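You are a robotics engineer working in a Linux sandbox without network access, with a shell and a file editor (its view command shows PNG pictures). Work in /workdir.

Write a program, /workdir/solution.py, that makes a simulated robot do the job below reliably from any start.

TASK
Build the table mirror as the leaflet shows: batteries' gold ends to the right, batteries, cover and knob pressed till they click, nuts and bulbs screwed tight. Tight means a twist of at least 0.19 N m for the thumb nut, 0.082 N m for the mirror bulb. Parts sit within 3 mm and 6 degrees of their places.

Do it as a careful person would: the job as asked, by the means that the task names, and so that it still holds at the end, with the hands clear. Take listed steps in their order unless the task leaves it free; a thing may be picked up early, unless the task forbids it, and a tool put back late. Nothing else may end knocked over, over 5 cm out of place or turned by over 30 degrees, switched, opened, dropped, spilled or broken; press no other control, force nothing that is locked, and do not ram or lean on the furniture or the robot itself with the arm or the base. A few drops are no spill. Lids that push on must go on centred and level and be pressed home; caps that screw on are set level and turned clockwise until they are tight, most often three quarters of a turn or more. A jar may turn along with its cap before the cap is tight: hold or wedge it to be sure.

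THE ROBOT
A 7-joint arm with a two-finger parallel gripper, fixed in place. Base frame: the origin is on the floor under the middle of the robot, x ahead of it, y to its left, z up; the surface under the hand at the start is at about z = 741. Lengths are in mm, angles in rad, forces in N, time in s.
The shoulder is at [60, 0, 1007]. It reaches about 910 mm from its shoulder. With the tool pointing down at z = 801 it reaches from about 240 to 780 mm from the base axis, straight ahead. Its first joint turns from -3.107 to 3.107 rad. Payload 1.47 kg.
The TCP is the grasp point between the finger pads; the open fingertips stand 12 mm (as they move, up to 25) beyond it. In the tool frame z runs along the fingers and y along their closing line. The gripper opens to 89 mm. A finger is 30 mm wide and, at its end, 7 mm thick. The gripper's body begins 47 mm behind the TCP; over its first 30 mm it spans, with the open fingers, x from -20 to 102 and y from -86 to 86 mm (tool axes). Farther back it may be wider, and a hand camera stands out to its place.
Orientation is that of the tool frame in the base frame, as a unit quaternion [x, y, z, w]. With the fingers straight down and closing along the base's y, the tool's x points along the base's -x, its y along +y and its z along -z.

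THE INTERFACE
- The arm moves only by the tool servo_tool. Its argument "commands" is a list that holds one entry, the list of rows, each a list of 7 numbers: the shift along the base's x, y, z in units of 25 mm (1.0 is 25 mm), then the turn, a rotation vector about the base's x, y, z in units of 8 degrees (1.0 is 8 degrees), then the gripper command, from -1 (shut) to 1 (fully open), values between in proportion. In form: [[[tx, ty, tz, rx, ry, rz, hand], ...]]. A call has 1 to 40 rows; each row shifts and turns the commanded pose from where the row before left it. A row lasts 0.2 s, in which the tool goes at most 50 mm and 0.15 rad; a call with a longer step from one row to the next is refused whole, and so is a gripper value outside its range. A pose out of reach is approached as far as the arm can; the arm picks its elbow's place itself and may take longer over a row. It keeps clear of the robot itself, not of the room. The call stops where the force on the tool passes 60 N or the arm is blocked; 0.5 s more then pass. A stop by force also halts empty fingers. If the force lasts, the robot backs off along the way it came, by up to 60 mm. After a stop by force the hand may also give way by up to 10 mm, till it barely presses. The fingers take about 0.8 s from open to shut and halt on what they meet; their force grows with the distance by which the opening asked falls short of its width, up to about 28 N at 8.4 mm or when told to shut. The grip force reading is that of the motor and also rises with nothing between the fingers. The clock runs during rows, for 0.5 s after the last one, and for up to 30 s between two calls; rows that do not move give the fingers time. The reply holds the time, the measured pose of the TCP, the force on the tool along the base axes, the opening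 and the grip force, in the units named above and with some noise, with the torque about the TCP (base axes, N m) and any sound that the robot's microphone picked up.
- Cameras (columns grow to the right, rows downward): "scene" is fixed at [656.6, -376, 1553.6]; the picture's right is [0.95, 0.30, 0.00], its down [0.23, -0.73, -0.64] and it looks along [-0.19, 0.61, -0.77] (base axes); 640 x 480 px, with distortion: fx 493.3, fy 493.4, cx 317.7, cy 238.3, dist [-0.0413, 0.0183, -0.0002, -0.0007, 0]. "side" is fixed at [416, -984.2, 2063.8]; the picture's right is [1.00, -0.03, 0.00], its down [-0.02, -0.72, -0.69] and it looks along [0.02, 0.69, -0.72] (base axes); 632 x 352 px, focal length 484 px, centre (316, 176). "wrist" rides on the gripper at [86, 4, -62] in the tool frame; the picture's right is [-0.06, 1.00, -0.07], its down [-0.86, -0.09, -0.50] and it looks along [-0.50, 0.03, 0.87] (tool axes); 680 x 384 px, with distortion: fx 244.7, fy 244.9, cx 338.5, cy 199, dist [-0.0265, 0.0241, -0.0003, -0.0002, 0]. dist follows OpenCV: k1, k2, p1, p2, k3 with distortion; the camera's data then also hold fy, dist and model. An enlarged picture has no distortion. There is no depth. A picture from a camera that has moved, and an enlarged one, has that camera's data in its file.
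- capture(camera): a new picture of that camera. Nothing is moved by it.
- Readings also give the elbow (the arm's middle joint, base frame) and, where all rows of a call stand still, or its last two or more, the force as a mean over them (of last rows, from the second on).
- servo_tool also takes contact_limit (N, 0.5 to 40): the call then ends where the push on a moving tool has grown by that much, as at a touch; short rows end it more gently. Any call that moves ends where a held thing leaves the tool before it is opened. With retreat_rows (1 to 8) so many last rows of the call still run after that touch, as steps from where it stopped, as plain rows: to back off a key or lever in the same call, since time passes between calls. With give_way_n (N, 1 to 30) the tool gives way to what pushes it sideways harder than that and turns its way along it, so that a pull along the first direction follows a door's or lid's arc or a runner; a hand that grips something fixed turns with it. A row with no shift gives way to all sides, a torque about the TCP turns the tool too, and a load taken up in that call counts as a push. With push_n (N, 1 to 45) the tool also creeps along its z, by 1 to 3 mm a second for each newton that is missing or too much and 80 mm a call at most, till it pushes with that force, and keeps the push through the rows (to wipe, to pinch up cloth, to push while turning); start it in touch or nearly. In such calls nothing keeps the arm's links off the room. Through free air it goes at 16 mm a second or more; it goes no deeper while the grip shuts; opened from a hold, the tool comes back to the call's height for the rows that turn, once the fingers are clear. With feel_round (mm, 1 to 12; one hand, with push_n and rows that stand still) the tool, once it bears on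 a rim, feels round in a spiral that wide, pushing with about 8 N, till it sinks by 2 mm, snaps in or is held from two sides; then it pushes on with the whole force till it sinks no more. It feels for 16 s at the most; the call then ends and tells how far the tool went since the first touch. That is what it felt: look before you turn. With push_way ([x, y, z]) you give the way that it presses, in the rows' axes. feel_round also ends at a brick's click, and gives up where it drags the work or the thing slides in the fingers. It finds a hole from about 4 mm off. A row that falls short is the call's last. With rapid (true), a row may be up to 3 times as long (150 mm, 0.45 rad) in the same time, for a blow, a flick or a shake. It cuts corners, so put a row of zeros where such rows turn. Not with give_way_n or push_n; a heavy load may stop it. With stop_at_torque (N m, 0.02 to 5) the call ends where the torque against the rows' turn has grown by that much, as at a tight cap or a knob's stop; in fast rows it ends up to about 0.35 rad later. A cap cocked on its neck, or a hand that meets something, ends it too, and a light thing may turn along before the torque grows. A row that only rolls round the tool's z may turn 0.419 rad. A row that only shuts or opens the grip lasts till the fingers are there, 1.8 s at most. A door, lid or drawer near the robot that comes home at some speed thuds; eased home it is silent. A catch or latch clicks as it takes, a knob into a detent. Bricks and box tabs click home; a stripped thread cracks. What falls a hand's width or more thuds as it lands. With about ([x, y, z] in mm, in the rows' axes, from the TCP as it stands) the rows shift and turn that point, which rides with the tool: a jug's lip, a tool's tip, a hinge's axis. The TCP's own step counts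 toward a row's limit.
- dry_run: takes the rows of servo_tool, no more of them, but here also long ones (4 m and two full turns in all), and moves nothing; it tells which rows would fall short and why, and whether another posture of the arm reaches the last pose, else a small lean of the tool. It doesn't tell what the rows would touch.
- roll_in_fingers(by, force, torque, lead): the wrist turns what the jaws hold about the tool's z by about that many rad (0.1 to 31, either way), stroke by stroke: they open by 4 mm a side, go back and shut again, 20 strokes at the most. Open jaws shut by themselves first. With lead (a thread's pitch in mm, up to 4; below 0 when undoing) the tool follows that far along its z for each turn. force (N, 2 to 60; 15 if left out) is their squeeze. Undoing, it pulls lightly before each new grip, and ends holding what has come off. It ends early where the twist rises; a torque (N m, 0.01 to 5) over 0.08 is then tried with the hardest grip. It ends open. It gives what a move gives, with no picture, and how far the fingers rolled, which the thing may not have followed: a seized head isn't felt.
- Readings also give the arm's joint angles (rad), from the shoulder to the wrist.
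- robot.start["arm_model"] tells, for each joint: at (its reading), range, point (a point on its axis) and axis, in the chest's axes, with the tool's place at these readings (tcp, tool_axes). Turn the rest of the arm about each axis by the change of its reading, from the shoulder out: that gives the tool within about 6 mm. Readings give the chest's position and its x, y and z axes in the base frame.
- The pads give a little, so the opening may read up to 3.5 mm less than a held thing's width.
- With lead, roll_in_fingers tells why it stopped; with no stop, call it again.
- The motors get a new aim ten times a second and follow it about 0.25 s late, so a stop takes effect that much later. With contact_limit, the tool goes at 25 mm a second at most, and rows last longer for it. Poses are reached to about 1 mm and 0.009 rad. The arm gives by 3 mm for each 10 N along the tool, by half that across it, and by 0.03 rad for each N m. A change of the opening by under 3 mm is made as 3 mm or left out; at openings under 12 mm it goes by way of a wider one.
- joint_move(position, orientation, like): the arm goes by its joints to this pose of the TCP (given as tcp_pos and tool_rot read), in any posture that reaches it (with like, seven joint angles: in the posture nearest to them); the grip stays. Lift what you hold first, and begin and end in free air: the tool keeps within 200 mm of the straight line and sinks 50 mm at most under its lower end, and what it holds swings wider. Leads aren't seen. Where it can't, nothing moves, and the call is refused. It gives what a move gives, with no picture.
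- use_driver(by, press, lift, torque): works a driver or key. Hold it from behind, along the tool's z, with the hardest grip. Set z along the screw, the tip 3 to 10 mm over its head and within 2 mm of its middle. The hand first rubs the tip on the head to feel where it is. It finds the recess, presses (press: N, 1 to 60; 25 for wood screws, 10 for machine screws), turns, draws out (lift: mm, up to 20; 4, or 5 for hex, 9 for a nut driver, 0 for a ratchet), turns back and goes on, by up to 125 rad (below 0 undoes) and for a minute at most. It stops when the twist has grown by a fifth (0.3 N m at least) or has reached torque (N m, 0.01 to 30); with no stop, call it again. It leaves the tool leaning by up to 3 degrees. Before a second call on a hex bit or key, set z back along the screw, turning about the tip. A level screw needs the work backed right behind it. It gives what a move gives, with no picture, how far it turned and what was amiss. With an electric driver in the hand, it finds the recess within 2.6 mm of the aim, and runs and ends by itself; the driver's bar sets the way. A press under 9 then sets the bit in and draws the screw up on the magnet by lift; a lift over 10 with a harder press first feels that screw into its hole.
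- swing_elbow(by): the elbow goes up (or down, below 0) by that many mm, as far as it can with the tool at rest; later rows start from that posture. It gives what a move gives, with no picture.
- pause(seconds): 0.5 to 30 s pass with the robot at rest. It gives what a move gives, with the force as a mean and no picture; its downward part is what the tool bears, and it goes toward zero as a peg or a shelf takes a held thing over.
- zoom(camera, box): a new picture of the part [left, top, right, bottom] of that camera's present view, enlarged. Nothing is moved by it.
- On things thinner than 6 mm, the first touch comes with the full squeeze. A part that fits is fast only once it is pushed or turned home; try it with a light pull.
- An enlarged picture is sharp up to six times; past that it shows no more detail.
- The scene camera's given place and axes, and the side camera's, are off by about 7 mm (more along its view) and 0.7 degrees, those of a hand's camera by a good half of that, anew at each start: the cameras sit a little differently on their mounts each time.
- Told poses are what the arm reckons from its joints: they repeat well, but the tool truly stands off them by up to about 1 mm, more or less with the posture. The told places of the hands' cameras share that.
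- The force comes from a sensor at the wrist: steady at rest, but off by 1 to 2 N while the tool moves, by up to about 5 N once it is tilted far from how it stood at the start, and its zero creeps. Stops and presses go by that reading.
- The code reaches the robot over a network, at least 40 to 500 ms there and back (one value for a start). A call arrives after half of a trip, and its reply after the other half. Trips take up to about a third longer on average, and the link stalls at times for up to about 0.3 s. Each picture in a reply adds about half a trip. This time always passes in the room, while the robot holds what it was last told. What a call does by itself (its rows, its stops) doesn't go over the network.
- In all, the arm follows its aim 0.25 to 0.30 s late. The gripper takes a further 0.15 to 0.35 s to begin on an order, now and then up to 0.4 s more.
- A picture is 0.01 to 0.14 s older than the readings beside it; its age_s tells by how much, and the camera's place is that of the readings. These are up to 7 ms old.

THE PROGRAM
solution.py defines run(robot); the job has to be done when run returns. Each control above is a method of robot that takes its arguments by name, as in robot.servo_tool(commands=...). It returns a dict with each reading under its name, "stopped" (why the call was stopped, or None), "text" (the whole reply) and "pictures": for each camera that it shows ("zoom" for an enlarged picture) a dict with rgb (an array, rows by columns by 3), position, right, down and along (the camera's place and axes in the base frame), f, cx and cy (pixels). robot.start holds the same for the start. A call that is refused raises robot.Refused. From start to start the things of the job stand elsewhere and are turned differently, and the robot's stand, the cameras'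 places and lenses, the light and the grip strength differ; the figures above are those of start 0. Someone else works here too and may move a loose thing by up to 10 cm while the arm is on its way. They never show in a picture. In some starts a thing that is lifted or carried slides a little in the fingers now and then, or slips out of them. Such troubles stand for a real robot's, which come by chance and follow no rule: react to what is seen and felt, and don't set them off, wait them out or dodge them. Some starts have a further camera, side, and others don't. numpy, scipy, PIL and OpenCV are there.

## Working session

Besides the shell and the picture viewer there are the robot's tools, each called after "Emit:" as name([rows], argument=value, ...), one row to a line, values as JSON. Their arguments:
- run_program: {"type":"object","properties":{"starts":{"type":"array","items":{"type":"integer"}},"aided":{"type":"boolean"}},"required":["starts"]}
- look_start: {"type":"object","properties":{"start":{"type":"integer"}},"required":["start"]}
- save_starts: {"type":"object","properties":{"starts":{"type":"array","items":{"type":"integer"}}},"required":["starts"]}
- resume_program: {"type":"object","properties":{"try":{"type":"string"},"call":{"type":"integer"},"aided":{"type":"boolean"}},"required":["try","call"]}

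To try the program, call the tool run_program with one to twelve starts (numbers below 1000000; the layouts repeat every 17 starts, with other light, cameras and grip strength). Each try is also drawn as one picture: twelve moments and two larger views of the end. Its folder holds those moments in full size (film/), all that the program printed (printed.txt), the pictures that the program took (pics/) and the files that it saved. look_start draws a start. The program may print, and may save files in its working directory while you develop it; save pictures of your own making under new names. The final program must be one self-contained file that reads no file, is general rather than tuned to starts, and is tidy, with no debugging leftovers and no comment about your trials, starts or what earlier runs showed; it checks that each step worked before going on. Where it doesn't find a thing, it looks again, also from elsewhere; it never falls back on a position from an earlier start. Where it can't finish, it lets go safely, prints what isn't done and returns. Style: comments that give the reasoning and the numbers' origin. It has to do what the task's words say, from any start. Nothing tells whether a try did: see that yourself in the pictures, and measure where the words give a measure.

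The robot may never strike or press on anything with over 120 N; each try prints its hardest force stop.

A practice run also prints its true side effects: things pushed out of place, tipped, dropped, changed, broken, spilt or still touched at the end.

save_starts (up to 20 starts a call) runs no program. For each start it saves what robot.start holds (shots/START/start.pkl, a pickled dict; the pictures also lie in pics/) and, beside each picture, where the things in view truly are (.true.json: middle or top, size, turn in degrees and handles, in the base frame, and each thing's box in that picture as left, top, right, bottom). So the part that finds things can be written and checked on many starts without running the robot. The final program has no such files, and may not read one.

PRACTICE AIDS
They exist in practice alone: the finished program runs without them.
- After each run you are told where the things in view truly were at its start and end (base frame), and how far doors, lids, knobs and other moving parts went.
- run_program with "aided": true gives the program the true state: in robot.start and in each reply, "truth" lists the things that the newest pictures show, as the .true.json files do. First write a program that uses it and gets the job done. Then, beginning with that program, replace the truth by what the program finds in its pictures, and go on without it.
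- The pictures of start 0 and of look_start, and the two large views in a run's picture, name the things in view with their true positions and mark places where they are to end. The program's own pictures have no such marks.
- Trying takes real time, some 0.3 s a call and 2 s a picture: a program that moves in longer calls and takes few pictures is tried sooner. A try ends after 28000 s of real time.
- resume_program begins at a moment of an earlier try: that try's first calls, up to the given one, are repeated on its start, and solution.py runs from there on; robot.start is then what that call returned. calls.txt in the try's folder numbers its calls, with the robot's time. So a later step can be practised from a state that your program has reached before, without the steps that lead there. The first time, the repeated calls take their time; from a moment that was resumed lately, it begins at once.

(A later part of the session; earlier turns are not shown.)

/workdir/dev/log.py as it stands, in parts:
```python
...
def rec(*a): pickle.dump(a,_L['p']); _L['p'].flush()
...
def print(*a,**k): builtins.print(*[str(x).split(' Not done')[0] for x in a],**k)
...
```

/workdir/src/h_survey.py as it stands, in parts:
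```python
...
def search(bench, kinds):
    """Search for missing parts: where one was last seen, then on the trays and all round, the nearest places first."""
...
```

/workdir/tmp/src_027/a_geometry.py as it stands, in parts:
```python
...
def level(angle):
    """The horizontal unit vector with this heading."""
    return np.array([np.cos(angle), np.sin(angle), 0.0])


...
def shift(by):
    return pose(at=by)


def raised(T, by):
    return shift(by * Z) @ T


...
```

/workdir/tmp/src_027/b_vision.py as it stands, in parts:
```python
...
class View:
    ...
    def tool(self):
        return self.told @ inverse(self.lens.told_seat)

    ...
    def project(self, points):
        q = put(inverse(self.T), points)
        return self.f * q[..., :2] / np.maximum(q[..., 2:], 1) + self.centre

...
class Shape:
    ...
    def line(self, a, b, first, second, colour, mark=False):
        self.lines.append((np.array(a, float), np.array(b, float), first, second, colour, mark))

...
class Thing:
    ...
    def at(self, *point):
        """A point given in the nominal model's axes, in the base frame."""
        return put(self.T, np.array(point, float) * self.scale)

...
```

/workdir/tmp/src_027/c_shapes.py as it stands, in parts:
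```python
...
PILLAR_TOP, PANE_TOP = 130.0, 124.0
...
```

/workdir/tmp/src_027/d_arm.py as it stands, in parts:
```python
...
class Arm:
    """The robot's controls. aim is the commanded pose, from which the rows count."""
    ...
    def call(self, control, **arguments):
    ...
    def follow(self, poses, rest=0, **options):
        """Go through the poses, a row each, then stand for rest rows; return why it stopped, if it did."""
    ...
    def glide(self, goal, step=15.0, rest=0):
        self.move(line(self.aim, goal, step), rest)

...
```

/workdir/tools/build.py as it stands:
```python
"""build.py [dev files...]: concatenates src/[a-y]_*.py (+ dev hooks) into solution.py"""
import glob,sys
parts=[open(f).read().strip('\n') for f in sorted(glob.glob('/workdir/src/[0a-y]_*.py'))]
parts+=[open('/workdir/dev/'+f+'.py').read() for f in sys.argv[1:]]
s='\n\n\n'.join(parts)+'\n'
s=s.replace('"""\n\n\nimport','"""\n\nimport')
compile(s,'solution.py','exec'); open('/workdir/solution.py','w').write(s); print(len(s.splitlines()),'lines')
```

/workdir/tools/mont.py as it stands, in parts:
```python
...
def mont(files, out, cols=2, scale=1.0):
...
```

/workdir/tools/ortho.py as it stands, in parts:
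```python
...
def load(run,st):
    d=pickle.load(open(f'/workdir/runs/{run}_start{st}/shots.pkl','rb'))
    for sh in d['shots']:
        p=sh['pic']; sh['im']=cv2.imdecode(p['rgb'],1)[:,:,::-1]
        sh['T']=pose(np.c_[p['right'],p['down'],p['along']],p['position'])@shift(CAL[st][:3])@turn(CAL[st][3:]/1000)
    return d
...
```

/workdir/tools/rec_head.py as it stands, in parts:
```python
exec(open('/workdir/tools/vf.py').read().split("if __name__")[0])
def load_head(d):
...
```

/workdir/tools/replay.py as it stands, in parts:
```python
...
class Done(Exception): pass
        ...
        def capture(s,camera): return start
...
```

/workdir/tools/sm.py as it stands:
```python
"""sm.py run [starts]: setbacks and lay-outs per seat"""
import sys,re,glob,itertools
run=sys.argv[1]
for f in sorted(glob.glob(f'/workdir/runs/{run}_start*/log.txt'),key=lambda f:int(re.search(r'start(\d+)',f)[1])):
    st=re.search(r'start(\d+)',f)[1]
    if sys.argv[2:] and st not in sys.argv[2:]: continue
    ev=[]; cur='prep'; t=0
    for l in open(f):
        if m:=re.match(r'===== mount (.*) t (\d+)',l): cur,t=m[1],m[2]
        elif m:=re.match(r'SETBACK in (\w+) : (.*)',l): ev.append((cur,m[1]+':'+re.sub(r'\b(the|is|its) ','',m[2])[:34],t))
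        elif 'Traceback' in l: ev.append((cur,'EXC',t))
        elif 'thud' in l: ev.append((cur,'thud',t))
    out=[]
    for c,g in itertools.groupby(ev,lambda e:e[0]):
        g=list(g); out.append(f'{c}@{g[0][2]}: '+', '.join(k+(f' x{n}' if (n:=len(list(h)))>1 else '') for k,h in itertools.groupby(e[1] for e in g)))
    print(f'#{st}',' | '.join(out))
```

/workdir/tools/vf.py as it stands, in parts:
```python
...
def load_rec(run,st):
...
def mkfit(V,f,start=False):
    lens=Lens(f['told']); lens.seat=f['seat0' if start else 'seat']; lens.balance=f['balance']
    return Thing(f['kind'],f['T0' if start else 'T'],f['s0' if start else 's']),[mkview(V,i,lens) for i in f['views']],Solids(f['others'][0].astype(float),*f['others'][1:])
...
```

Emit:
run_program(starts=[329,408,451,215,426,208,409,439])

```text
start 329: the program ran to its end; ended at 1933 s after 1029 calls; force stops 0; side effects: none; picture: runs/035_start329/film.png
truly, at the start (base frame, mm): table mirror base middle [417.0, 290.0, 838.0], turned -43.0 degrees; grooved pillar middle [116.0, 506.0, 810.0], turned -35.0 degrees; grooved pillar middle [168.0, 412.0, 810.0], turned -55.0 degrees; mirror pane middle [195.0, 522.0, 807.0], turned 137.0 degrees; light bar middle [90.0, 401.0, 765.0], turned -50.0 degrees; brush cup middle [666.0, -34.0, 771.0], turned -60.0 degrees; battery middle [534.0, 141.0, 749.0], turned 47.0 degrees; battery middle [539.0, 72.0, 749.0], turned 68.0 degrees; battery cover middle [604.0, 32.0, 749.0], turned 149.0 degrees; thumb nut middle [581.0, 123.0, 749.0], turned 148.0 degrees; thumb nut middle [659.0, 128.0, 749.0], turned -68.0 degrees; mirror bulb middle [608.0, 220.0, 774.0], turned 137.0 degrees; mirror bulb middle [711.0, 84.0, 756.0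], turned 48.0 degrees; mirror bulb middle [794.0, 139.0, 750.0], turned -140.0 degrees; dimmer knob middle [723.0, 11.0, 751.0], turned 87.0 degrees; mirror frame tray middle [135.0, 459.0, 751.0], turned -43.0 degrees
truly, at the end (base frame, mm): table mirror base middle [418.0, 291.0, 838.0], turned -43.0 degrees; grooved pillar middle [525.0, 254.0, 838.0], turned 136.0 degrees; grooved pillar middle [374.0, 396.0, 838.0], turned -43.0 degrees; mirror pane middle [450.0, 326.0, 840.0], turned 137.0 degrees; light bar middle [450.0, 325.0, 921.0], turned -43.0 degrees; brush cup middle [330.0, 330.0, 798.0], turned 50.0 degrees; battery middle [409.0, 282.0, 756.0], turned -44.0 degrees; battery middle [389.0, 260.0, 757.0], turned -43.0 degrees; battery cover middle [399.0, 271.0, 777.0], turned 137.0 degrees; thumb nut middle [372.0, 397.0, 930.0], turned 133.0 degrees; thumb nut middle [526.0, 253.0, 930.0], turned -46.0 degrees; mirror bulb middle [410.0, 362.0, 957.0], turned -140.0 degrees; mirror bulb middle [450.0, 325.0, 957.0], turned 110.0 degrees; mirror bulb middle [490.0, 287.0, 957.0], turned 88.0 degrees; dimmer knob middle [461.0, 207.0, 778.0], turned -99.0 degrees
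The table mirror is built. Twists borne, in N m: nut 0.26, nut 0.27, bulb 0.15, bulb 0.23, bulb 0.40.

start 408: the program ran to its end; ended at 2244 s after 1014 calls; force stops 0; side effects: none; picture: runs/035_start408/film.png
truly, at the start (base frame, mm): table mirror base middle [430.0, 304.0, 832.0], turned -53.0 degrees; grooved pillar middle [130.0, 511.0, 807.0], turned -56.0 degrees; grooved pillar middle [181.0, 430.0, 807.0], turned -35.0 degrees; mirror pane middle [206.0, 534.0, 804.0], turned 133.0 degrees; light bar middle [110.0, 436.0, 767.0], turned 125.0 degrees; brush cup middle [643.0, -76.0, 772.0], turned 48.0 degrees; battery middle [539.0, 30.0, 756.0], turned 138.0 degrees; battery middle [506.0, -12.0, 752.0], turned 51.0 degrees; battery cover middle [576.0, -31.0, 752.0], turned -140.0 degrees; thumb nut middle [558.0, 80.0, 752.0], turned 104.0 degrees; thumb nut middle [600.0, 47.0, 752.0], turned -142.0 degrees; mirror bulb middle [605.0, 103.0, 778.0], turned 74.0 degrees; mirror bulb middle [677.0, 116.0, 754.0], turned -135.0 degrees; mirror bulb middle [710.0, 8.0, 778.0], turned 150.0 degrees; dimmer knob middle [697.0, -45.0, 754.0], turned 176.0 degrees; bulb and battery tray middle [610.0, 3.0, 750.0], turned -42.0 degrees
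truly, at the end (base frame, mm): table mirror base middle [433.0, 305.0, 832.0], turned -50.0 degrees; grooved pillar middle [524.0, 261.0, 832.0], turned 129.0 degrees; grooved pillar middle [407.0, 403.0, 832.0], turned -50.0 degrees; mirror pane middle [466.0, 332.0, 834.0], turned 129.0 degrees; light bar middle [465.0, 332.0, 907.0], turned 129.0 degrees; brush cup middle [361.0, 349.0, 796.0], turned 168.0 degrees; battery middle [424.0, 298.0, 759.0], turned -51.0 degrees; battery middle [404.0, 281.0, 759.0], turned -50.0 degrees; battery cover middle [414.0, 290.0, 777.0], turned -51.0 degrees; thumb nut middle [405.0, 405.0, 915.0], turned 120.0 degrees; thumb nut middle [525.0, 259.0, 915.0], turned -164.0 degrees; mirror bulb middle [434.0, 370.0, 938.0], turned -147.0 degrees; mirror bulb middle [496.0, 294.0, 938.0], turned -15.0 degrees; mirror bulb middle [465.0, 332.0, 938.0], turned -59.0 degrees; dimmer knob middle [462.0, 225.0, 779.0], turned -32.0 degrees
The table mirror is built. Twists borne, in N m: nut 0.28, nut 0.30, bulb 0.40, bulb 0.33, bulb 0.29.

start 451: the program ran to its end; ended at 1734 s after 862 calls; force stops 0; side effects: none; picture: runs/035_start451/film.png
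truly, at the start (base frame, mm): table mirror base middle [483.0, -35.0, 840.0], turned -101.0 degrees; grooved pillar middle [435.0, 310.0, 814.0], turned -96.0 degrees; grooved pillar middle [394.0, 199.0, 814.0], turned -96.0 degrees; mirror pane middle [486.0, 257.0, 811.0], turned 88.0 degrees; light bar middle [349.0, 259.0, 771.0], turned 87.0 degrees; brush cup middle [362.0, -432.0, 776.0], turned 28.0 degrees; battery middle [420.0, -270.0, 756.0], turned 12.0 degrees; battery middle [376.0, -267.0, 760.0], turned 87.0 degrees; battery cover middle [397.0, -351.0, 756.0], turned 130.0 degrees; thumb nut middle [459.0, -235.0, 756.0], turned 180.0 degrees; thumb nut middle [460.0, -436.0, 756.0], turned -176.0 degrees; mirror bulb middle [526.0, -274.0, 783.0], turned -72.0 degrees; mirror bulb middle [522.0, -349.0, 783.0], turned 100.0 degrees; mirror bulb middle [518.0, -424.0, 783.0], turned -125.0 degrees; dimmer knob middle [452.0, -317.0, 757.0], turned 165.0 degrees; bulb and battery tray middle [447.0, -346.0, 754.0], turned -93.0 degrees
truly, at the end (base frame, mm): table mirror base middle [483.0, -35.0, 840.0], turned -101.0 degrees; grooved pillar middle [508.0, -140.0, 840.0], turned 79.0 degrees; grooved pillar middle [545.0, 53.0, 840.0], turned -100.0 degrees; mirror pane middle [527.0, -43.0, 842.0], turned 79.0 degrees; light bar middle [527.0, -43.0, 919.0], turned 79.0 degrees; brush cup middle [469.0, 53.0, 802.0], turned 172.0 degrees; battery middle [471.0, -33.0, 764.0], turned -101.0 degrees; battery middle [444.0, -28.0, 763.0], turned -101.0 degrees; battery cover middle [458.0, -30.0, 782.0], turned 79.0 degrees; thumb nut middle [545.0, 55.0, 928.0], turned -162.0 degrees; thumb nut middle [508.0, -142.0, 928.0], turned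 -159.0 degrees; mirror bulb middle [537.0, 8.0, 953.0], turned 136.0 degrees; mirror bulb middle [527.0, -43.0, 953.0], turned -52.0 degrees; mirror bulb middle [517.0, -94.0, 953.0], turned 83.0 degrees; dimmer knob middle [438.0, -113.0, 784.0], turned -91.0 degrees
The table mirror is built. Twists borne, in N m: nut 0.31, nut 0.32, bulb 0.17, bulb 0.38, bulb 0.24.

start 215: the program ran to its end; ended at 1771 s after 928 calls; force stops 0; side effects: none; picture: runs/035_start215/film.png
truly, at the start (base frame, mm): table mirror base middle [494.0, 229.0, 847.0], turned -52.0 degrees; grooved pillar middle [234.0, 475.0, 820.0], turned -55.0 degrees; grooved pillar middle [277.0, 377.0, 820.0], turned -71.0 degrees; mirror pane middle [305.0, 467.0, 817.0], turned 121.0 degrees; light bar middle [199.0, 396.0, 778.0], turned 109.0 degrees; brush cup middle [641.0, -175.0, 783.0], turned 25.0 degrees; battery middle [563.0, -26.0, 762.0], turned -133.0 degrees; battery middle [673.0, -83.0, 762.0], turned 131.0 degrees; battery cover middle [585.0, -111.0, 762.0], turned 43.0 degrees; thumb nut middle [726.0, -129.0, 762.0], turned 23.0 degrees; thumb nut middle [651.0, -14.0, 762.0], turned -143.0 degrees; mirror bulb middle [667.0, 136.0, 763.0], turned 52.0 degrees; mirror bulb middle [693.0, -9.0, 789.0], turned 65.0 degrees; mirror bulb middle [767.0, -103.0, 786.0], turned -43.0 degrees; dimmer knob middle [575.0, 39.0, 763.0], turned -71.0 degrees; bulb and battery tray middle [637.0, -61.0, 760.0], turned -47.0 degrees
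truly, at the end (base frame, mm): table mirror base middle [501.0, 232.0, 847.0], turned -51.0 degrees; grooved pillar middle [597.0, 183.0, 847.0], turned 128.0 degrees; grooved pillar middle [474.0, 337.0, 847.0], turned -51.0 degrees; mirror pane middle [535.0, 260.0, 849.0], turned 128.0 degrees; light bar middle [536.0, 260.0, 927.0], turned 128.0 degrees; brush cup middle [424.0, 281.0, 809.0], turned 177.0 degrees; battery middle [491.0, 225.0, 769.0], turned -51.0 degrees; battery middle [469.0, 207.0, 769.0], turned -52.0 degrees; battery cover middle [480.0, 216.0, 788.0], turned 128.0 degrees; thumb nut middle [599.0, 181.0, 936.0], turned -97.0 degrees; thumb nut middle [473.0, 339.0, 936.0], turned 81.0 degrees; mirror bulb middle [569.0, 218.0, 961.0], turned -63.0 degrees; mirror bulb middle [504.0, 301.0, 961.0], turned -175.0 degrees; mirror bulb middle [536.0, 260.0, 961.0], turned 86.0 degrees; dimmer knob middle [531.0, 146.0, 790.0], turned -145.0 degrees; table mirror leaflet middle [845.0, 248.0, 882.0], turned -60.0 degrees
The table mirror is built. Twists borne, in N m: nut 0.31, nut 0.31, bulb 0.48, bulb 0.46, bulb 0.41.

start 426: the program ran to its end; ended at 1774 s after 967 calls; force stops 0; side effects: none; picture: runs/035_start426/film.png
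truly, at the start (base frame, mm): table mirror base middle [447.0, 401.0, 845.0], turned -40.0 degrees; grooved pillar middle [89.0, 646.0, 817.0], turned -54.0 degrees; grooved pillar middle [236.0, 575.0, 817.0], turned -57.0 degrees; mirror pane middle [206.0, 666.0, 814.0], turned 143.0 degrees; light bar middle [104.0, 549.0, 771.0], turned 133.0 degrees; brush cup middle [741.0, 73.0, 777.0], turned -11.0 degrees; battery middle [619.0, 307.0, 755.0], turned -126.0 degrees; battery middle [578.0, 162.0, 755.0], turned -96.0 degrees; battery cover middle [645.0, 146.0, 755.0], turned -87.0 degrees; thumb nut middle [751.0, 207.0, 755.0], turned -66.0 degrees; thumb nut middle [690.0, 220.0, 755.0], turned -180.0 degrees; mirror bulb middle [659.0, 303.0, 784.0], turned 90.0 degrees; mirror bulb middle [730.0, 262.0, 784.0], turned -144.0 degrees; mirror bulb middle [812.0, 166.0, 762.0], turned -43.0 degrees; dimmer knob middle [617.0, 234.0, 756.0], turned -47.0 degrees; mirror frame tray middle [153.0, 596.0, 756.0], turned -37.0 degrees
truly, at the end (base frame, mm): table mirror base middle [446.0, 401.0, 845.0], turned -40.0 degrees; grooved pillar middle [558.0, 370.0, 845.0], turned 139.0 degrees; grooved pillar middle [396.0, 506.0, 845.0], turned -42.0 degrees; mirror pane middle [478.0, 437.0, 847.0], turned -40.0 degrees; light bar middle [476.0, 438.0, 931.0], turned 140.0 degrees; brush cup middle [354.0, 436.0, 805.0], turned 67.0 degrees; battery middle [437.0, 391.0, 762.0], turned -40.0 degrees; battery middle [418.0, 368.0, 763.0], turned -39.0 degrees; battery cover middle [428.0, 380.0, 783.0], turned -40.0 degrees; thumb nut middle [559.0, 368.0, 940.0], turned -49.0 degrees; thumb nut middle [394.0, 507.0, 940.0], turned 171.0 degrees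; mirror bulb middle [433.0, 475.0, 967.0], turned -3.0 degrees; mirror bulb middle [476.0, 438.0, 967.0], turned 75.0 degrees; mirror bulb middle [519.0, 402.0, 967.0], turned 50.0 degrees; dimmer knob middle [495.0, 317.0, 785.0], turned 144.0 degrees; bulb and battery tray middle [689.0, 192.0, 752.0], turned -30.0 degrees
The table mirror is built. Twists borne, in N m: nut 0.26, nut 0.27, bulb 0.15, bulb 0.17, bulb 0.41.

start 208: the program ran to its end; ended at 2188 s after 1034 calls; force stops 0; side effects: none; picture: runs/035_start208/film.png
truly, at the start (base frame, mm): table mirror base middle [453.0, 282.0, 837.0], turned -67.0 degrees; grooved pillar middle [203.0, 588.0, 809.0], turned -64.0 degrees; grooved pillar middle [291.0, 459.0, 809.0], turned -49.0 degrees; mirror pane middle [327.0, 575.0, 806.0], turned 125.0 degrees; light bar middle [198.0, 497.0, 763.0], turned 129.0 degrees; brush cup middle [612.0, -128.0, 769.0], turned -50.0 degrees; battery middle [544.0, 39.0, 751.0], turned -54.0 degrees; battery middle [647.0, 28.0, 747.0], turned -73.0 degrees; battery cover middle [551.0, -42.0, 747.0], turned 22.0 degrees; thumb nut middle [558.0, 103.0, 747.0], turned 154.0 degrees; thumb nut middle [685.0, -41.0, 747.0], turned 88.0 degrees; mirror bulb middle [598.0, 140.0, 772.0], turned -77.0 degrees; mirror bulb middle [729.0, 110.0, 748.0], turned 27.0 degrees; mirror bulb middle [741.0, -67.0, 754.0], turned 120.0 degrees; dimmer knob middle [663.0, -90.0, 748.0], turned -3.0 degrees; bulb and battery tray middle [618.0, -6.0, 745.0], turned -54.0 degrees
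truly, at the end (base frame, mm): table mirror base middle [451.0, 281.0, 837.0], turned -67.0 degrees; grooved pillar middle [535.0, 203.0, 837.0], turned 113.0 degrees; grooved pillar middle [454.0, 396.0, 837.0], turned -67.0 degrees; mirror pane middle [495.0, 299.0, 839.0], turned -67.0 degrees; light bar middle [495.0, 300.0, 922.0], turned 113.0 degrees; brush cup middle [386.0, 352.0, 797.0], turned 115.0 degrees; battery middle [439.0, 276.0, 754.0], turned -67.0 degrees; battery middle [412.0, 264.0, 754.0], turned -67.0 degrees; battery cover middle [426.0, 270.0, 775.0], turned -67.0 degrees; thumb nut middle [453.0, 398.0, 931.0], turned -123.0 degrees; thumb nut middle [537.0, 201.0, 931.0], turned -28.0 degrees; mirror bulb middle [473.0, 351.0, 958.0], turned -100.0 degrees; mirror bulb middle [495.0, 300.0, 958.0], turned 93.0 degrees; mirror bulb middle [517.0, 248.0, 958.0], turned 35.0 degrees; dimmer knob middle [457.0, 185.0, 777.0], turned 60.0 degrees; bulb and battery tray middle [618.0, -6.0, 745.0], turned -54.0 degrees
The table mirror is built. Twists borne, in N m: nut 0.27, nut 0.26, bulb 0.33, bulb 0.33, bulb 0.52.

start 409: the program ran to its end; ended at 1920 s after 982 calls; force stops 0; side effects: none; picture: runs/035_start409/film.png
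truly, at the start (base frame, mm): table mirror base middle [447.0, 401.0, 845.0], turned -40.0 degrees; grooved pillar middle [89.0, 646.0, 817.0], turned -54.0 degrees; grooved pillar middle [236.0, 575.0, 817.0], turned -57.0 degrees; mirror pane middle [206.0, 666.0, 814.0], turned 143.0 degrees; light bar middle [104.0, 549.0, 771.0], turned 133.0 degrees; brush cup middle [741.0, 73.0, 777.0], turned -11.0 degrees; battery middle [619.0, 307.0, 755.0], turned -126.0 degrees; battery middle [578.0, 162.0, 755.0], turned -96.0 degrees; battery cover middle [645.0, 146.0, 755.0], turned -87.0 degrees; thumb nut middle [751.0, 207.0, 755.0], turned -66.0 degrees; thumb nut middle [690.0, 220.0, 755.0], turned -180.0 degrees; mirror bulb middle [659.0, 303.0, 784.0], turned 90.0 degrees; mirror bulb middle [730.0, 262.0, 784.0], turned -144.0 degrees; mirror bulb middle [811.0, 163.0, 762.0], turned -59.0 degrees; dimmer knob middle [617.0, 234.0, 756.0], turned -47.0 degrees
truly, at the end (base frame, mm): table mirror base middle [448.0, 401.0, 845.0], turned -40.0 degrees; grooved pillar middle [559.0, 368.0, 845.0], turned 140.0 degrees; grooved pillar middle [398.0, 505.0, 845.0], turned -41.0 degrees; mirror pane middle [478.0, 437.0, 847.0], turned -40.0 degrees; light bar middle [479.0, 437.0, 931.0], turned -40.0 degrees; brush cup middle [357.0, 436.0, 805.0], turned 178.0 degrees; battery middle [439.0, 391.0, 762.0], turned -39.0 degrees; battery middle [420.0, 368.0, 762.0], turned -40.0 degrees; battery cover middle [430.0, 380.0, 783.0], turned -40.0 degrees; thumb nut middle [561.0, 368.0, 940.0], turned -123.0 degrees; thumb nut middle [396.0, 507.0, 940.0], turned 163.0 degrees; mirror bulb middle [436.0, 473.0, 967.0], turned -10.0 degrees; mirror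 bulb middle [479.0, 437.0, 967.0], turned -176.0 degrees; mirror bulb middle [521.0, 400.0, 967.0], turned -108.0 degrees; dimmer knob middle [497.0, 317.0, 785.0], turned 138.0 degrees; bulb and battery tray middle [690.0, 192.0, 752.0], turned -30.0 degrees
The table mirror is built. Twists borne, in N m: nut 0.30, nut 0.38, bulb 0.26, bulb 0.49, bulb 0.45.

start 439: the program ran to its end; ended at 1811 s after 988 calls; force stops 0; side effects: none; picture: runs/035_start439/film.png
truly, at the start (base frame, mm): table mirror base middle [445.0, 454.0, 836.0], turned -19.0 degrees; grooved pillar middle [123.0, 646.0, 810.0], turned -46.0 degrees; grooved pillar middle [189.0, 534.0, 810.0], turned -63.0 degrees; mirror pane middle [231.0, 643.0, 807.0], turned 118.0 degrees; light bar middle [117.0, 578.0, 769.0], turned 122.0 degrees; brush cup middle [657.0, 83.0, 774.0], turned 22.0 degrees; battery middle [549.0, 202.0, 758.0], turned 141.0 degrees; battery middle [521.0, 169.0, 754.0], turned 72.0 degrees; battery cover middle [589.0, 118.0, 754.0], turned 57.0 degrees; thumb nut middle [565.0, 233.0, 754.0], turned -92.0 degrees; thumb nut middle [604.0, 207.0, 754.0], turned 101.0 degrees; mirror bulb middle [613.0, 281.0, 780.0], turned 160.0 degrees; mirror bulb middle [670.0, 235.0, 780.0], turned -177.0 degrees; mirror bulb middle [759.0, 162.0, 777.0], turned -84.0 degrees; dimmer knob middle [688.0, 139.0, 755.0], turned -40.0 degrees; mirror frame tray middle [161.0, 606.0, 755.0], turned -62.0 degrees
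truly, at the end (base frame, mm): table mirror base middle [445.0, 454.0, 836.0], turned -19.0 degrees; grooved pillar middle [550.0, 464.0, 836.0], turned 161.0 degrees; grooved pillar middle [370.0, 526.0, 836.0], turned -18.0 degrees; mirror pane middle [462.0, 495.0, 837.0], turned -19.0 degrees; light bar middle [459.0, 495.0, 913.0], turned -19.0 degrees; brush cup middle [358.0, 454.0, 799.0], turned -126.0 degrees; battery middle [442.0, 443.0, 761.0], turned -19.0 degrees; battery middle [433.0, 418.0, 761.0], turned -20.0 degrees; battery cover middle [437.0, 431.0, 780.0], turned 161.0 degrees; thumb nut middle [367.0, 526.0, 921.0], turned 34.0 degrees; thumb nut middle [551.0, 463.0, 921.0], turned -63.0 degrees; mirror bulb middle [411.0, 511.0, 945.0], turned -154.0 degrees; mirror bulb middle [459.0, 495.0, 945.0], turned -137.0 degrees; mirror bulb middle [507.0, 478.0, 945.0], turned -20.0 degrees; dimmer knob middle [514.0, 400.0, 781.0], turned -98.0 degrees; table mirror leaflet middle [738.0, 540.0, 875.0], turned -44.0 degrees
The table mirror is built. Twists borne, in N m: nut 0.27, nut 0.32, bulb 0.47, bulb 0.19, bulb 0.23.
```

```bash
cd /workdir && cat tools/endcheck.py && head -3 tmp/end027.txt && python3 tools/sm.py 035
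```

```text
"""endcheck.py file: true end places against the seats (the size factor is the one free number)"""
exec(open('/workdir/tools/dev.py').read())
K='pillar pillar pane bar cup battery battery cover nut nut bulb bulb bulb knob'.split()
for l in open(sys.argv[1]):
    head,base,*P=[np.array(p.split(),float) for p in l.split('|')]
    T=frame(Z,level(np.radians(base[3])),base[:3]); Q=put(inverse(T),[p[:3] for p in P])
    want=[(s,put(shift(s.at)@s.axes,SHAPES[s.kind].middle)-95.7*Z) for s in SEATS]
    M=[min((w for w in want if w[0].kind==k),key=lambda w:np.linalg.norm(w[1]-q)) for k,q in zip(K,Q)]
    assert len({m[0].name for m in M})==14
    W=np.array([m[1] for m in M]); s=(W*Q).sum()/(W*W).sum(); d=np.linalg.norm(Q-s*W,axis=1)
    ang=[]
    for (seat,_),p in zip(M,P):
        if len(p)==4:
            a=p[3]-base[3]-180*(seat.name=='right pillar'); per=360 if seat.kind in('pillar','battery') else 180
            ang.append(abs((a+per/2)%per-per/2))
    print(int(head[0]),'size %.3f'%s,'worst %.1f mm (%s)'%(d.max(),M[d.argmax()][0].name),'worst height %.1f'%abs((Q-s*W)[:,2]).max(),'worst turn %d'%max(ang),'| base moved %.0f mm %d deg'%(np.hypot(*(base[:2]-head[1:3])),abs(base[3]-head[3])))
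320 445 454 -19|446 455 836 -19|550 464 836 160|370 527 836 -19|461 495 837 -19|460 495 913 -19|358 455 799|442 444 761 -19|433 418 761 -19|437 431 780 161|368 527 921|551 464 921|412 512 945|460 495 945|508 479 945|514 400 781
325 530 241 -53|530 241 829 -53|623 190 829 126|508 345 829 -53|566 266 831 126|565 268 908 127|457 291 792|521 234 753 -53|499 218 753 -52|510 226 772 127|506 346 916|624 188 916|596 227 941|535 309 941|565 268 941|557 156 774
326 424 -83 -108|429 -80 841 -114|430 -192 841 66|513 -6 841 -114|472 -98 843 66|471 -98 924 66|437 13 803|392 -63 762 -114|418 -75 763 -114|405 -69 782 66|513 -4 932|429 -193 932|493 -49 958|471 -98 958|449 -148 958|365 -147 783
#208 cover@367: thud, mount:held thing left tool; commanded po, inspect:cover no longer where it was
#215 
#329 front battery@228: set_down:held thing left tool; commanded po, inspect:battery no longer where it was | middle bulb@1287: screw:middle bulb does not screw down | right bulb@1547: screw:right bulb does not screw down
#408 left nut@707: take:nut has slipped out of fingers x2 | right bulb@1773: inspect:bulb no longer where it was
#409 front battery@250: inspect:battery no longer where it was
#426 knob@1699: inspect:knob no longer where it was
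#439 right nut@846: take:nut has been moved, inspect:nut no longer where it was
#451 
```

```bash
cd /workdir && awk '/===== mount pane/,/===== mount light bar/' runs/035_start439/log.txt | cut -c1-230
```

```text
===== mount pane t 464.7
 > inspect pane t 464.7
   . 466.8 joint   [358.6, 637.4, 1002.8] err [-249.18  245.86   11.84] F [-0.5  0.   0.3] M [0.0, -0.09, 0.0] w 25.4 0.1 q3,7 0.023 -1.047 
   . 469.3 joint   [167.2, 525.7, 1002.8] err [-192.81 -111.42    0.43] F [-0.8  0.4  0.6] M [-0.06, -0.13, 0.0] w 25.4 0.1 q3,7 0.11 -0.88 
  fit 228 pane v132+2 r 6 share 0.96 at [232.61 642.54 806.96] moved [ 1.02 -1.46 -0.75] turn [0.   0.   0.05] 
  fit 229 pane v132+2 r 6 share 0.96 at [232.61 642.54 806.96] moved [ 1.02 -1.46 -0.75] turn [0.   0.   0.05] 
  fit 230 bar v133+2 r 3 share 0.91 at [118.3  576.84 769.4 ] moved [ 0.58 -0.84 -0.45] turn [ 0.    0.   -0.04] 
  fit 231 bulb v133+2 r 3 share 0.00 at [613.27 281.04 780.31] moved [0. 0. 0.] turn [0. 0. 0.] 
  fit 232 nut v133+2 r 3 share 0.00 at [565.06 233.4  754.68] moved [0. 0. 0.] turn [0. 0. 0.] 
  fit 233 rack v133+2 r 3 share 0.00 at [624.78 179.66 752.23] moved [0. 0. 0.] turn [0. 0. 0.] 
 > offset pane pane t 469.3
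 < offset [271.3  -30.45  43.17] cpu 0.0
 > plan_move pane   t 469.3
 < plan_move ('cost 0.04 g0.00 w4 open 16 part 10 tilt 0 0', array([ 0. ,  0. , 92.8])) cpu 0.0
 > take pane   t 469.3
   . 471.1 servo 1  [167.2, 525.6, 1002.6] err [ 0.24 -0.06  0.23] F [-0.58  0.    0.33] M [0.0, -0.1, -0.01] w 16.4 0.0 q3,7 0.11 -0.88 
   . 472.8 joint   [242.6, 625.5, 933.6] err [ 75.64  99.84 -68.77] F [-0.2  0.   0.2] M [0.01, -0.03, 0.02] w 16.4 0.0 q3,7 -0.002 -0.785 
   . 473.8 servo 2  [242.5, 624.7, 907.3] err [ 0.39 -0.24 -0.79] F [-0.6  0.1 -0.1] M [-0.01, -0.09, 0.02] w 16.4 0.1 q3,7 0.003 -0.785 
  fit 234 pane v136+1 r 2.5 share 0.86 at [232.16 642.29 806.99] moved [-0.45 -0.24  0.02] turn [ 0.    0.   -0.06] 
  fit 235 pane v132+3 r 1.5 share 0.86 at [232.46 642.44 806.99] moved [-0.15 -0.09  0.02] turn [ 0.    0.   -0.03] 
   . 475.5 servo 4  [232.7, 642.4, 899.4] err [ 0.24 -0.04  0.28] F [-0.5  0.   0.1] M [0.0, -0.07, 0.01] w 16.4 0.1 q3,7 0.01 -0.761 
   . 477.9 servo 9 {'contact_limit': 4} [232.4, 642.7, 864.2] err [-0.06  0.26  0.08] F [-0.5 -0.1 -0.1] M [0.02, -0.06, 0.01] w 16.4 0.0 q3,7 0.016 -0.759 
   . 479.4 servo 1  [232.4, 642.6, 864.2] err [-0.06  0.16  0.08] F [-0.56 -0.06  0.06] M [-0.05, -0.09, 0.01] w 3.9 26.0 q3,7 0.012 -0.75 
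   . 481.4 servo 7 {'contact_limit': 5} [232.3, 643.1, 889.6] err [-0.16  0.66  0.48] F [-0.6  0.3 -1.3] M [-0.04, -0.09, 0.01] w 3.9 25.9 q3,7 0.017 -0.749 
   . 484.4 servo 9  [218.7, 590.4, 1114.6] err [0.24 0.11 0.48] F [-0.5  0.2 -1. ] M [-0.03, -0.06, 0.01] w 3.9 25.1 q3,7 0.047 -0.745 
   . 487.5 joint   [433.7, 489.6, 1114.5] err [ 215.24 -100.69    0.38] F [-0.5  0.2 -1.7] M [-0.04, -0.06, 0.01] w 3.9 25.7 q3,7 -0.105 1.222 
   . 488.7 servo 3  [440.5, 499.5, 1079.4] err [0.31 0.19 0.45] F [-0.3  0.2 -1.4] M [-0.03, -0.05, 0.01] w 3.9 26.2 q3,7 0.005 1.243 
 > look_in_hand t 488.7
  fit 236 pane v137+1 r 2.65 share 0.87 at [ 440.64  499.58 1022.07] moved [-0.1  -0.27 -0.35] turn [-0.   -0.    0.33] 
  fit 237 pane v137+1 r 2.65 share 0.83 at [ 440.78  499.7  1019.75] moved [ 0.04 -0.14  0.33] turn [-0.   -0.    0.33] 
  fit 238 pane v137+1 r 2.65 share 0.82 at [ 440.86  499.78 1018.27] moved [ 0.12 -0.07  1.85] turn [-0.   -0.    0.33] 
  fit 239 pane v137+1 r 2.65 share 0.80 at [ 440.96  499.86 1016.78] moved [0.22 0.01 3.36] turn [-0.   -0.    0.34] 
  fit 240 pane v137+1 r 2.65 share 0.77 at [ 441.06  499.95 1015.29] moved [0.32 0.1  4.87] turn [-0.   -0.    0.34] 
  fit 241 pane v137+1 r 2.65 share 0.74 at [ 441.16  500.03 1013.76] moved [0.42 0.18 6.34] turn [-0.   -0.    0.34] 
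  fit 242 pane v137+1 r 2.65 share 0.72 at [ 441.27  500.14 1011.47] moved [0.53 0.3  7.05] turn [-0.   -0.    0.36] 
  fit 243 pane v137+1 r 2.65 share 0.69 at [ 441.32  500.16 1010.84] moved [0.58 0.32 9.42] turn [-0.   -0.    0.37] 
 < look_in_hand (array([-0.12,  0.29, 57.56]), array([ -0.06,   0.  , -57.3 ])) cpu 0.2
 > track_base  t 488.7
  fit 244 base v138+2 r 6 share 0.96 at [446.17 453.81 836.01] moved [ 0.71  1.32 -0.  ] turn [0.   0.   0.01] 
 < track_base (True, array([446.17, 453.81, 742.51]), np.float64(-18.458688759767018)) cpu 0.1
 > lower pane  t 488.7
   . 491.6 servo 7  [459.6, 493.9, 1055.5] err [-0.37 -0.67  0.2 ] F [-0.3 -0.1 -1.4] M [0.02, -0.05, 0.02] w 3.9 25.7 q3,7 0.0 1.222 
   . 500.2 servo 40 {'contact_limit': 6} [460.5, 494.7, 935.6] err [ 0.53  0.13 -0.9 ] F [-0.5 -0.2 -1.4] M [0.03, -0.07, 0.02] w 3.9 26.3 q3,7 0.005 1.222 
   . 504.2 servo 16 {'contact_limit': 6} [460.4, 495.1, 894.4] err [0. 0. 0.] F [-0.8 -0.3  0.1] M [0.02, -0.02, 0.01] w 3.9 25.2 q3,7 0.007 1.222 stopped in row 16: the force on the tool changed by as much as was asked; the comma
 < lower (True, array([ 0.09, 44.86, 35.1 ])) cpu 0.0
   . 505.6 servo 1  [460.4, 495.1, 894.4] err [0.43 0.53 0.  ] F [-0.6  -0.17 -0.06] M [0.01, -0.04, 0.02] w 10.1 0.1 q3,7 0.007 1.222 
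   . 507.4 servo 6  [460.0, 494.4, 929.8] err [ 0.03 -0.17 -0.26] F [-0.5 -0.1 -0.1] M [0.03, -0.07, 0.01] w 10.1 0.0 q3,7 0.007 1.222 
 > check_seat pane pane t 507.4
   . 508.4 servo 1  [460.1, 494.7, 955.0] err [ 0.13  0.13 -0.06] F [-0.3  0.1  0.3] M [0.0, -0.04, 0.01] w 10.1 0.0 q3,7 0.009 1.223 
   . 509.3 joint   [440.8, 500.7, 961.3] err [-19.17   6.13   6.24] F [-0.3  0.4 -0.5] M [-0.06, -0.04, 0.02] w 10.1 0.0 q3,7 0.014 1.257 
 > track_base  t 509.3
  fit 245 base v140+2 r 6 share 0.93 at [445.73 454.4  836.01] moved [-0.44  0.59  0.  ] turn [0.   0.   0.17] 
 < track_base (True, array([445.73, 454.4 , 742.51]), np.float64(-18.29135836077211)) cpu 0.1
  fit 246 pane v142+1 r 4 share 0.92 at [459.17 495.06 837.56] moved [0.02 0.07 0.14] turn [-0.22  0.82 -0.35] 
 > offset pane pane t 509.3
 < offset [0.85 0.14 0.87] cpu 0.0
===== mount light bar t 509.3
```

```bash
cd /workdir && tail -3 runs/035_start439/calls.txt; grep -n "50[4-9]\.[0-9]" runs/035_start439/calls.txt | head; python3 -c "
import json,glob
f=glob.glob('shots/439/pics/*.true.json')[0]
for t in json.load(open(f))['things'][:4]: print(t)
"
cat > solution.py <<'EOF'
import numpy as np
def run(robot):
    T={}
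    for cam in ('scene','wrist'):
        for t in robot.capture(camera=cam).get('truth',[]): T[t['name'],tuple(t['centre'])]=t
    T=list(T.values()); b=[t for t in T if t['name'].endswith('base')][0]; a=np.radians(b['yaw'])
    R=np.array([[np.cos(a),np.sin(a),0],[-np.sin(a),np.cos(a),0],[0,0,1]])
    print(b['centre'],b['yaw'],b['size'])
    for t in T: print(t['name'],(R@(np.array(t['centre'])-b['centre'])).round(2),t['yaw'],t['size'])
EOF
```

```text
986 1807.5 s zoom
987 1807.8 s zoom
988 1810.6 s servo_tool
350:350 504.2 s servo_tool
351:351 505.6 s servo_tool
352:352 507.4 s servo_tool
353:353 508.4 s servo_tool
354:354 509.3 s joint_move
355:355 509.4 s zoom
356:356 509.6 s zoom
357:357 509.9 s zoom
799:799 1504.8 s servo_tool
800:800 1506.9 s joint_move
{'name': 'table mirror base', 'centre': [445.0, 454.0, 836.0], 'size': [253.0, 136.0, 187.0], 'yaw': -19.0, 'tilt': 0, 'foot_top_z': [742.0, 929.0], 'box': [313, 224, 404, 358]}
{'name': 'grooved pillar', 'centre': [123.0, 646.0, 810.0], 'size': [25.0, 19.0, 126.0], 'yaw': -46.0, 'tilt': 0, 'foot_top_z': [747.0, 873.0], 'box': [467, 152, 538, 205]}
{'name': 'grooved pillar', 'centre': [189.0, 534.0, 810.0], 'size': [25.0, 19.0, 126.0], 'yaw': -63.0, 'tilt': 0, 'foot_top_z': [747.0, 873.0], 'box': [401, 179, 441, 234]}
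{'name': 'mirror pane', 'centre': [231.0, 643.0, 807.0], 'size': [178.0, 4.0, 120.0], 'yaw': 118.0, 'tilt': 0, 'foot_top_z': [747.0, 867.0], 'box': [410, 189, 542, 260]}
```

```bash
cd /workdir && cat > dev/paneplay.py <<'EOF'
def run(robot):
    arm=Arm(robot); arm.opening=0
    arm.glide(raised(arm.aim,3),step=2,rest=3)
    home=arm.aim; way=level(np.radians(-18.4)); f0=arm.force
    print('home',arm.tool[:3,3],'tool x',arm.tool[:3,0].round(2))
    for side in (1,-1):
        out=[]
        for k in range(1,18):
            arm.follow([shift(side*0.4*k*way)@home],rest=1); arm.call('pause',seconds=0.6)
            f=(arm.force-f0)@way; M=np.array(arm.reading['ft_torque'])@np.cross(Z,way)
            out.append('%.1f:%.2f/%.2f'%((arm.tool-home)[:3,3]@way,f,M))
            if abs(f)>1.6: break
        print(side,' '.join(out))
        T={}
        for t in robot.capture(camera='scene').get('truth',[]):
            if t['name'].split()[-1] in('pane','pillar','base'): print('  ',t['name'],t['centre'],t['yaw'],t['tilt'])
        arm.glide(home,step=1,rest=2)
EOF
python3 tools/build.py paneplay
```

```text
2092 lines
```

Emit:
resume_program(try="035_start439", call=350, aided=true)

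```text
start 439: the program ran to its end; ended at 549 s after 40 calls; force stops 0; side effects: mirror glass is still touched; picture: runs/036_start439/film.png
truly, at the start (base frame, mm): table mirror base middle [445.0, 454.0, 836.0], turned -19.0 degrees; grooved pillar middle [123.0, 646.0, 810.0], turned -46.0 degrees; grooved pillar middle [189.0, 534.0, 810.0], turned -63.0 degrees; mirror pane middle [231.0, 643.0, 807.0], turned 118.0 degrees; light bar middle [117.0, 578.0, 769.0], turned 122.0 degrees; brush cup middle [657.0, 83.0, 774.0], turned 22.0 degrees; battery middle [549.0, 202.0, 758.0], turned 141.0 degrees; battery middle [521.0, 169.0, 754.0], turned 72.0 degrees; battery cover middle [589.0, 118.0, 754.0], turned 57.0 degrees; thumb nut middle [565.0, 233.0, 754.0], turned -92.0 degrees; thumb nut middle [604.0, 207.0, 754.0], turned 101.0 degrees; mirror bulb middle [613.0, 281.0, 780.0], turned 160.0 degrees; mirror bulb middle [670.0, 235.0, 780.0], turned -177.0 degrees; mirror bulb middle [759.0, 162.0, 777.0], turned -84.0 degrees; dimmer knob middle [688.0, 139.0, 755.0], turned -40.0 degrees; mirror frame tray middle [161.0, 606.0, 755.0], turned -62.0 degrees
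truly, at the end (base frame, mm): table mirror base middle [445.0, 454.0, 836.0], turned -19.0 degrees; grooved pillar middle [550.0, 464.0, 836.0], turned 161.0 degrees; grooved pillar middle [369.0, 526.0, 836.0], turned -19.0 degrees; mirror pane middle [461.0, 494.0, 840.0], turned -19.0 degrees; light bar middle [117.0, 578.0, 769.0], turned 122.0 degrees; brush cup middle [657.0, 83.0, 774.0], turned 22.0 degrees; battery middle [441.0, 443.0, 761.0], turned -19.0 degrees; battery middle [433.0, 417.0, 761.0], turned -20.0 degrees; battery cover middle [437.0, 430.0, 780.0], turned 161.0 degrees; thumb nut middle [565.0, 233.0, 754.0], turned -92.0 degrees; thumb nut middle [604.0, 207.0, 754.0], turned 101.0 degrees; mirror bulb middle [613.0, 281.0, 780.0], turned 160.0 degrees; mirror bulb middle [670.0, 235.0, 780.0], turned -177.0 degrees; mirror bulb middle [759.0, 162.0, 777.0], turned -84.0 degrees; dimmer knob middle [688.0, 139.0, 755.0], turned -40.0 degrees; table mirror leaflet middle [738.0, 540.0, 875.0], turned -44.0 degrees
home [460.5 495.  897.3] tool x [ 0.95 -0.32 -0.  ]
1 0.2:-0.03/-0.07 0.2:-0.05/-0.06 0.4:-2.30/-0.02
   table mirror base [445.0, 454.0, 836.0] -19.0 0
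   grooved pillar [550.0, 464.0, 836.0] 161.0 0
   grooved pillar [370.0, 526.0, 836.0] -19.0 0
   mirror pane [462.0, 495.0, 840.0] -19.0 0
-1 -0.5:0.03/-0.06 -0.5:0.01/-0.06 -1.5:0.08/-0.04 -1.5:0.07/-0.06 -2.4:0.07/-0.06 -2.4:0.04/-0.03 -3.5:-0.04/-0.07 -3.5:-0.06/-0.06 -3.5:-0.07/-0.06 -4.0:-0.07/-0.10 -4.0:-0.07/-0.08 -5.2:-0.20/-0.12 -5.2:-0.22/-0.08 -5.3:2.26/-0.09
   table mirror base [445.0, 454.0, 836.0] -19.0 0
   grooved pillar [550.0, 464.0, 836.0] 161.0 0
   grooved pillar [369.0, 526.0, 836.0] -19.0 0
   mirror pane [457.0, 495.0, 840.0] -19.0 0
```

```bash
cd /workdir && cat tools/vf.py | head -40; python3 tools/vf.py 035 439 2 1.0 f236 f246 f234 f228
```

```text
"""vf.py run start cols scale ids...: draws fits (fN: all its views, fN.k: k-th) or raw views (vN)"""
exec(open('/workdir/tools/dev.py').read())
def load_rec(run,st):
    V={};F={};O=[]; f=open(f'/workdir/runs/{run}_start{st}/rec.pkl','rb')
    while True:
        try: r=pickle.load(f)
        except Exception: break
        if r[0]=='view': V[r[1]]=r[2:]
        elif r[0]=='fit': F[r[1]]=r[2]
        else: O.append(r)
    return V,F,O
def mkview(V,i,lens):
    p=dict(V[i][0]); p['rgb']=cv2.imdecode(p['rgb'],1)[:,:,::-1]; v=View(p,lens,V[i][1]); v.id=i; return v
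def mkfit(V,f,start=False):
    lens=Lens(f['told']); lens.seat=f['seat0' if start else 'seat']; lens.balance=f['balance']
    return Thing(f['kind'],f['T0' if start else 'T'],f['s0' if start else 's']),[mkview(V,i,lens) for i in f['views']],Solids(f['others'][0].astype(float),*f['others'][1:])
if __name__=='__main__' and sys.argv[0].endswith('vf.py'):
    ims=[]; run=sys.argv[1]; V,F,_=load_rec(run,sys.argv[2])
    for a in sys.argv[5:]:
        if a[0]=='s': V,F,_=load_rec(run,a[1:]); continue
        if a[0]=='v': new=[cv2.imdecode(V[int(a[1:])][0]['rgb'],1)]
        else:
            n,*k=a[1:].split('.'); t,vs,o=mkfit(V,F[int(n)]); new=[draw(v,[t],o) for v in ([vs[int(x)] for x in k] or vs)]
        for im in new: cv2.putText(im,a,(5,20),0,0.7,(0,255,255),2); ims.append(im)
    mont(ims,'/workdir/tmp/a.png',int(sys.argv[3]),float(sys.argv[4]))
```

View /workdir/tmp/a.png

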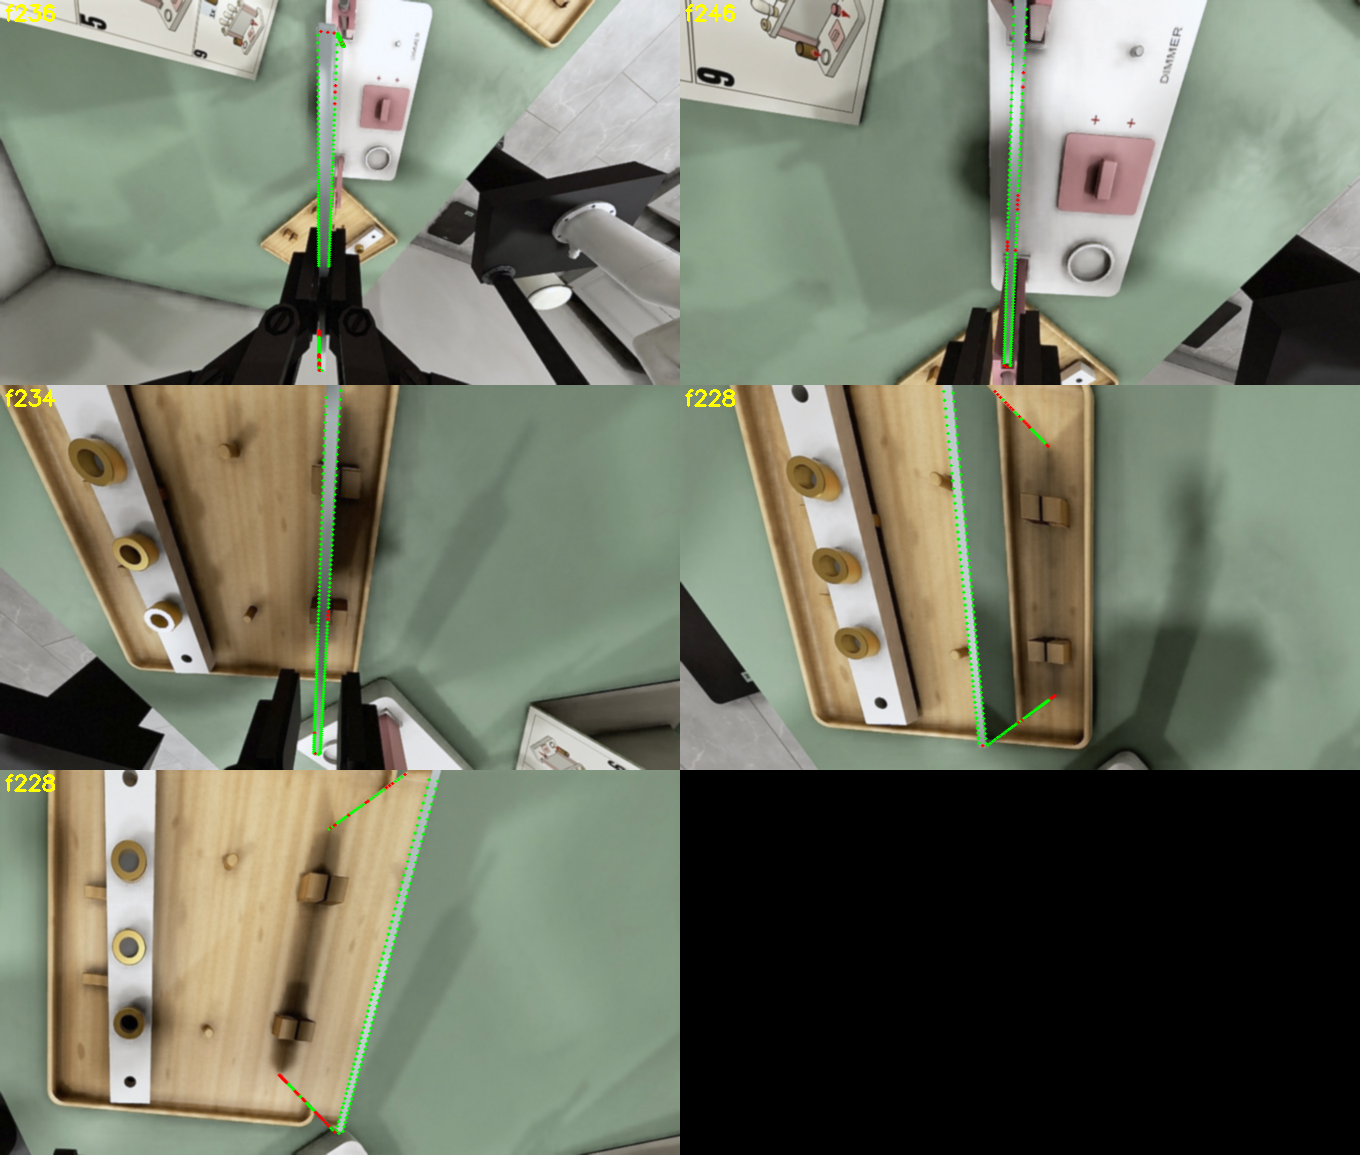

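```bash
cd /workdir && cat > tmp/paneend.py <<'EOF'
import sys; sys.argv=['x']
exec(open('/workdir/tools/vf.py').read())
import re,os
ims=[]; S=[]
for d in sorted(glob.glob('/workdir/runs/0[23]*_start*')):
    if not os.path.exists(d+'/rec.pkl'): continue
    run,st=re.search(r'(\d+)_start(\d+)',d).groups()
    V,F,_=load_rec(run,st)
    ks=[k for k,f in F.items() if f['kind']=='pane' and len(f['views'])==1 and abs(f['args'][0]-2.65)<.01]
    if not ks: continue
    f=F[ks[0]]; S.append((run,st,f,{i:V[i] for i in f['views']}))
    t,vs,o=mkfit(V,f); v=vs[0]
    end=min([t.at(s*91.5,0,PANE_TOP) for s in(-1,1)],key=lambda p:np.linalg.norm(p-v.eye)); u=v.project(end)
    im=cv2.imdecode(V[f['views'][0]][0]['rgb'],1); im=cv2.copyMakeBorder(im,60,60,60,60,cv2.BORDER_CONSTANT)
    x,y=(u+60).round().astype(int); c=cv2.resize(im[max(y-25,0):max(y-25,0)+50,x-25:x+25],None,fx=4,fy=4,interpolation=cv2.INTER_CUBIC)
    cv2.line(c,(0,102),(50,102),(0,0,255),1); cv2.line(c,(150,102),(200,102),(0,0,255),1); cv2.putText(c,f'{run}/{st} v{u[1]:.0f}',(2,14),0,.5,(0,255,255),1); ims.append(c)
pickle.dump(S,open('/workdir/tmp/paneS.pkl','wb'))
mont(ims,'/workdir/tmp/a.png',8,1.0); print(len(ims))
EOF
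python3 tmp/paneend.py
```

```text
9
```

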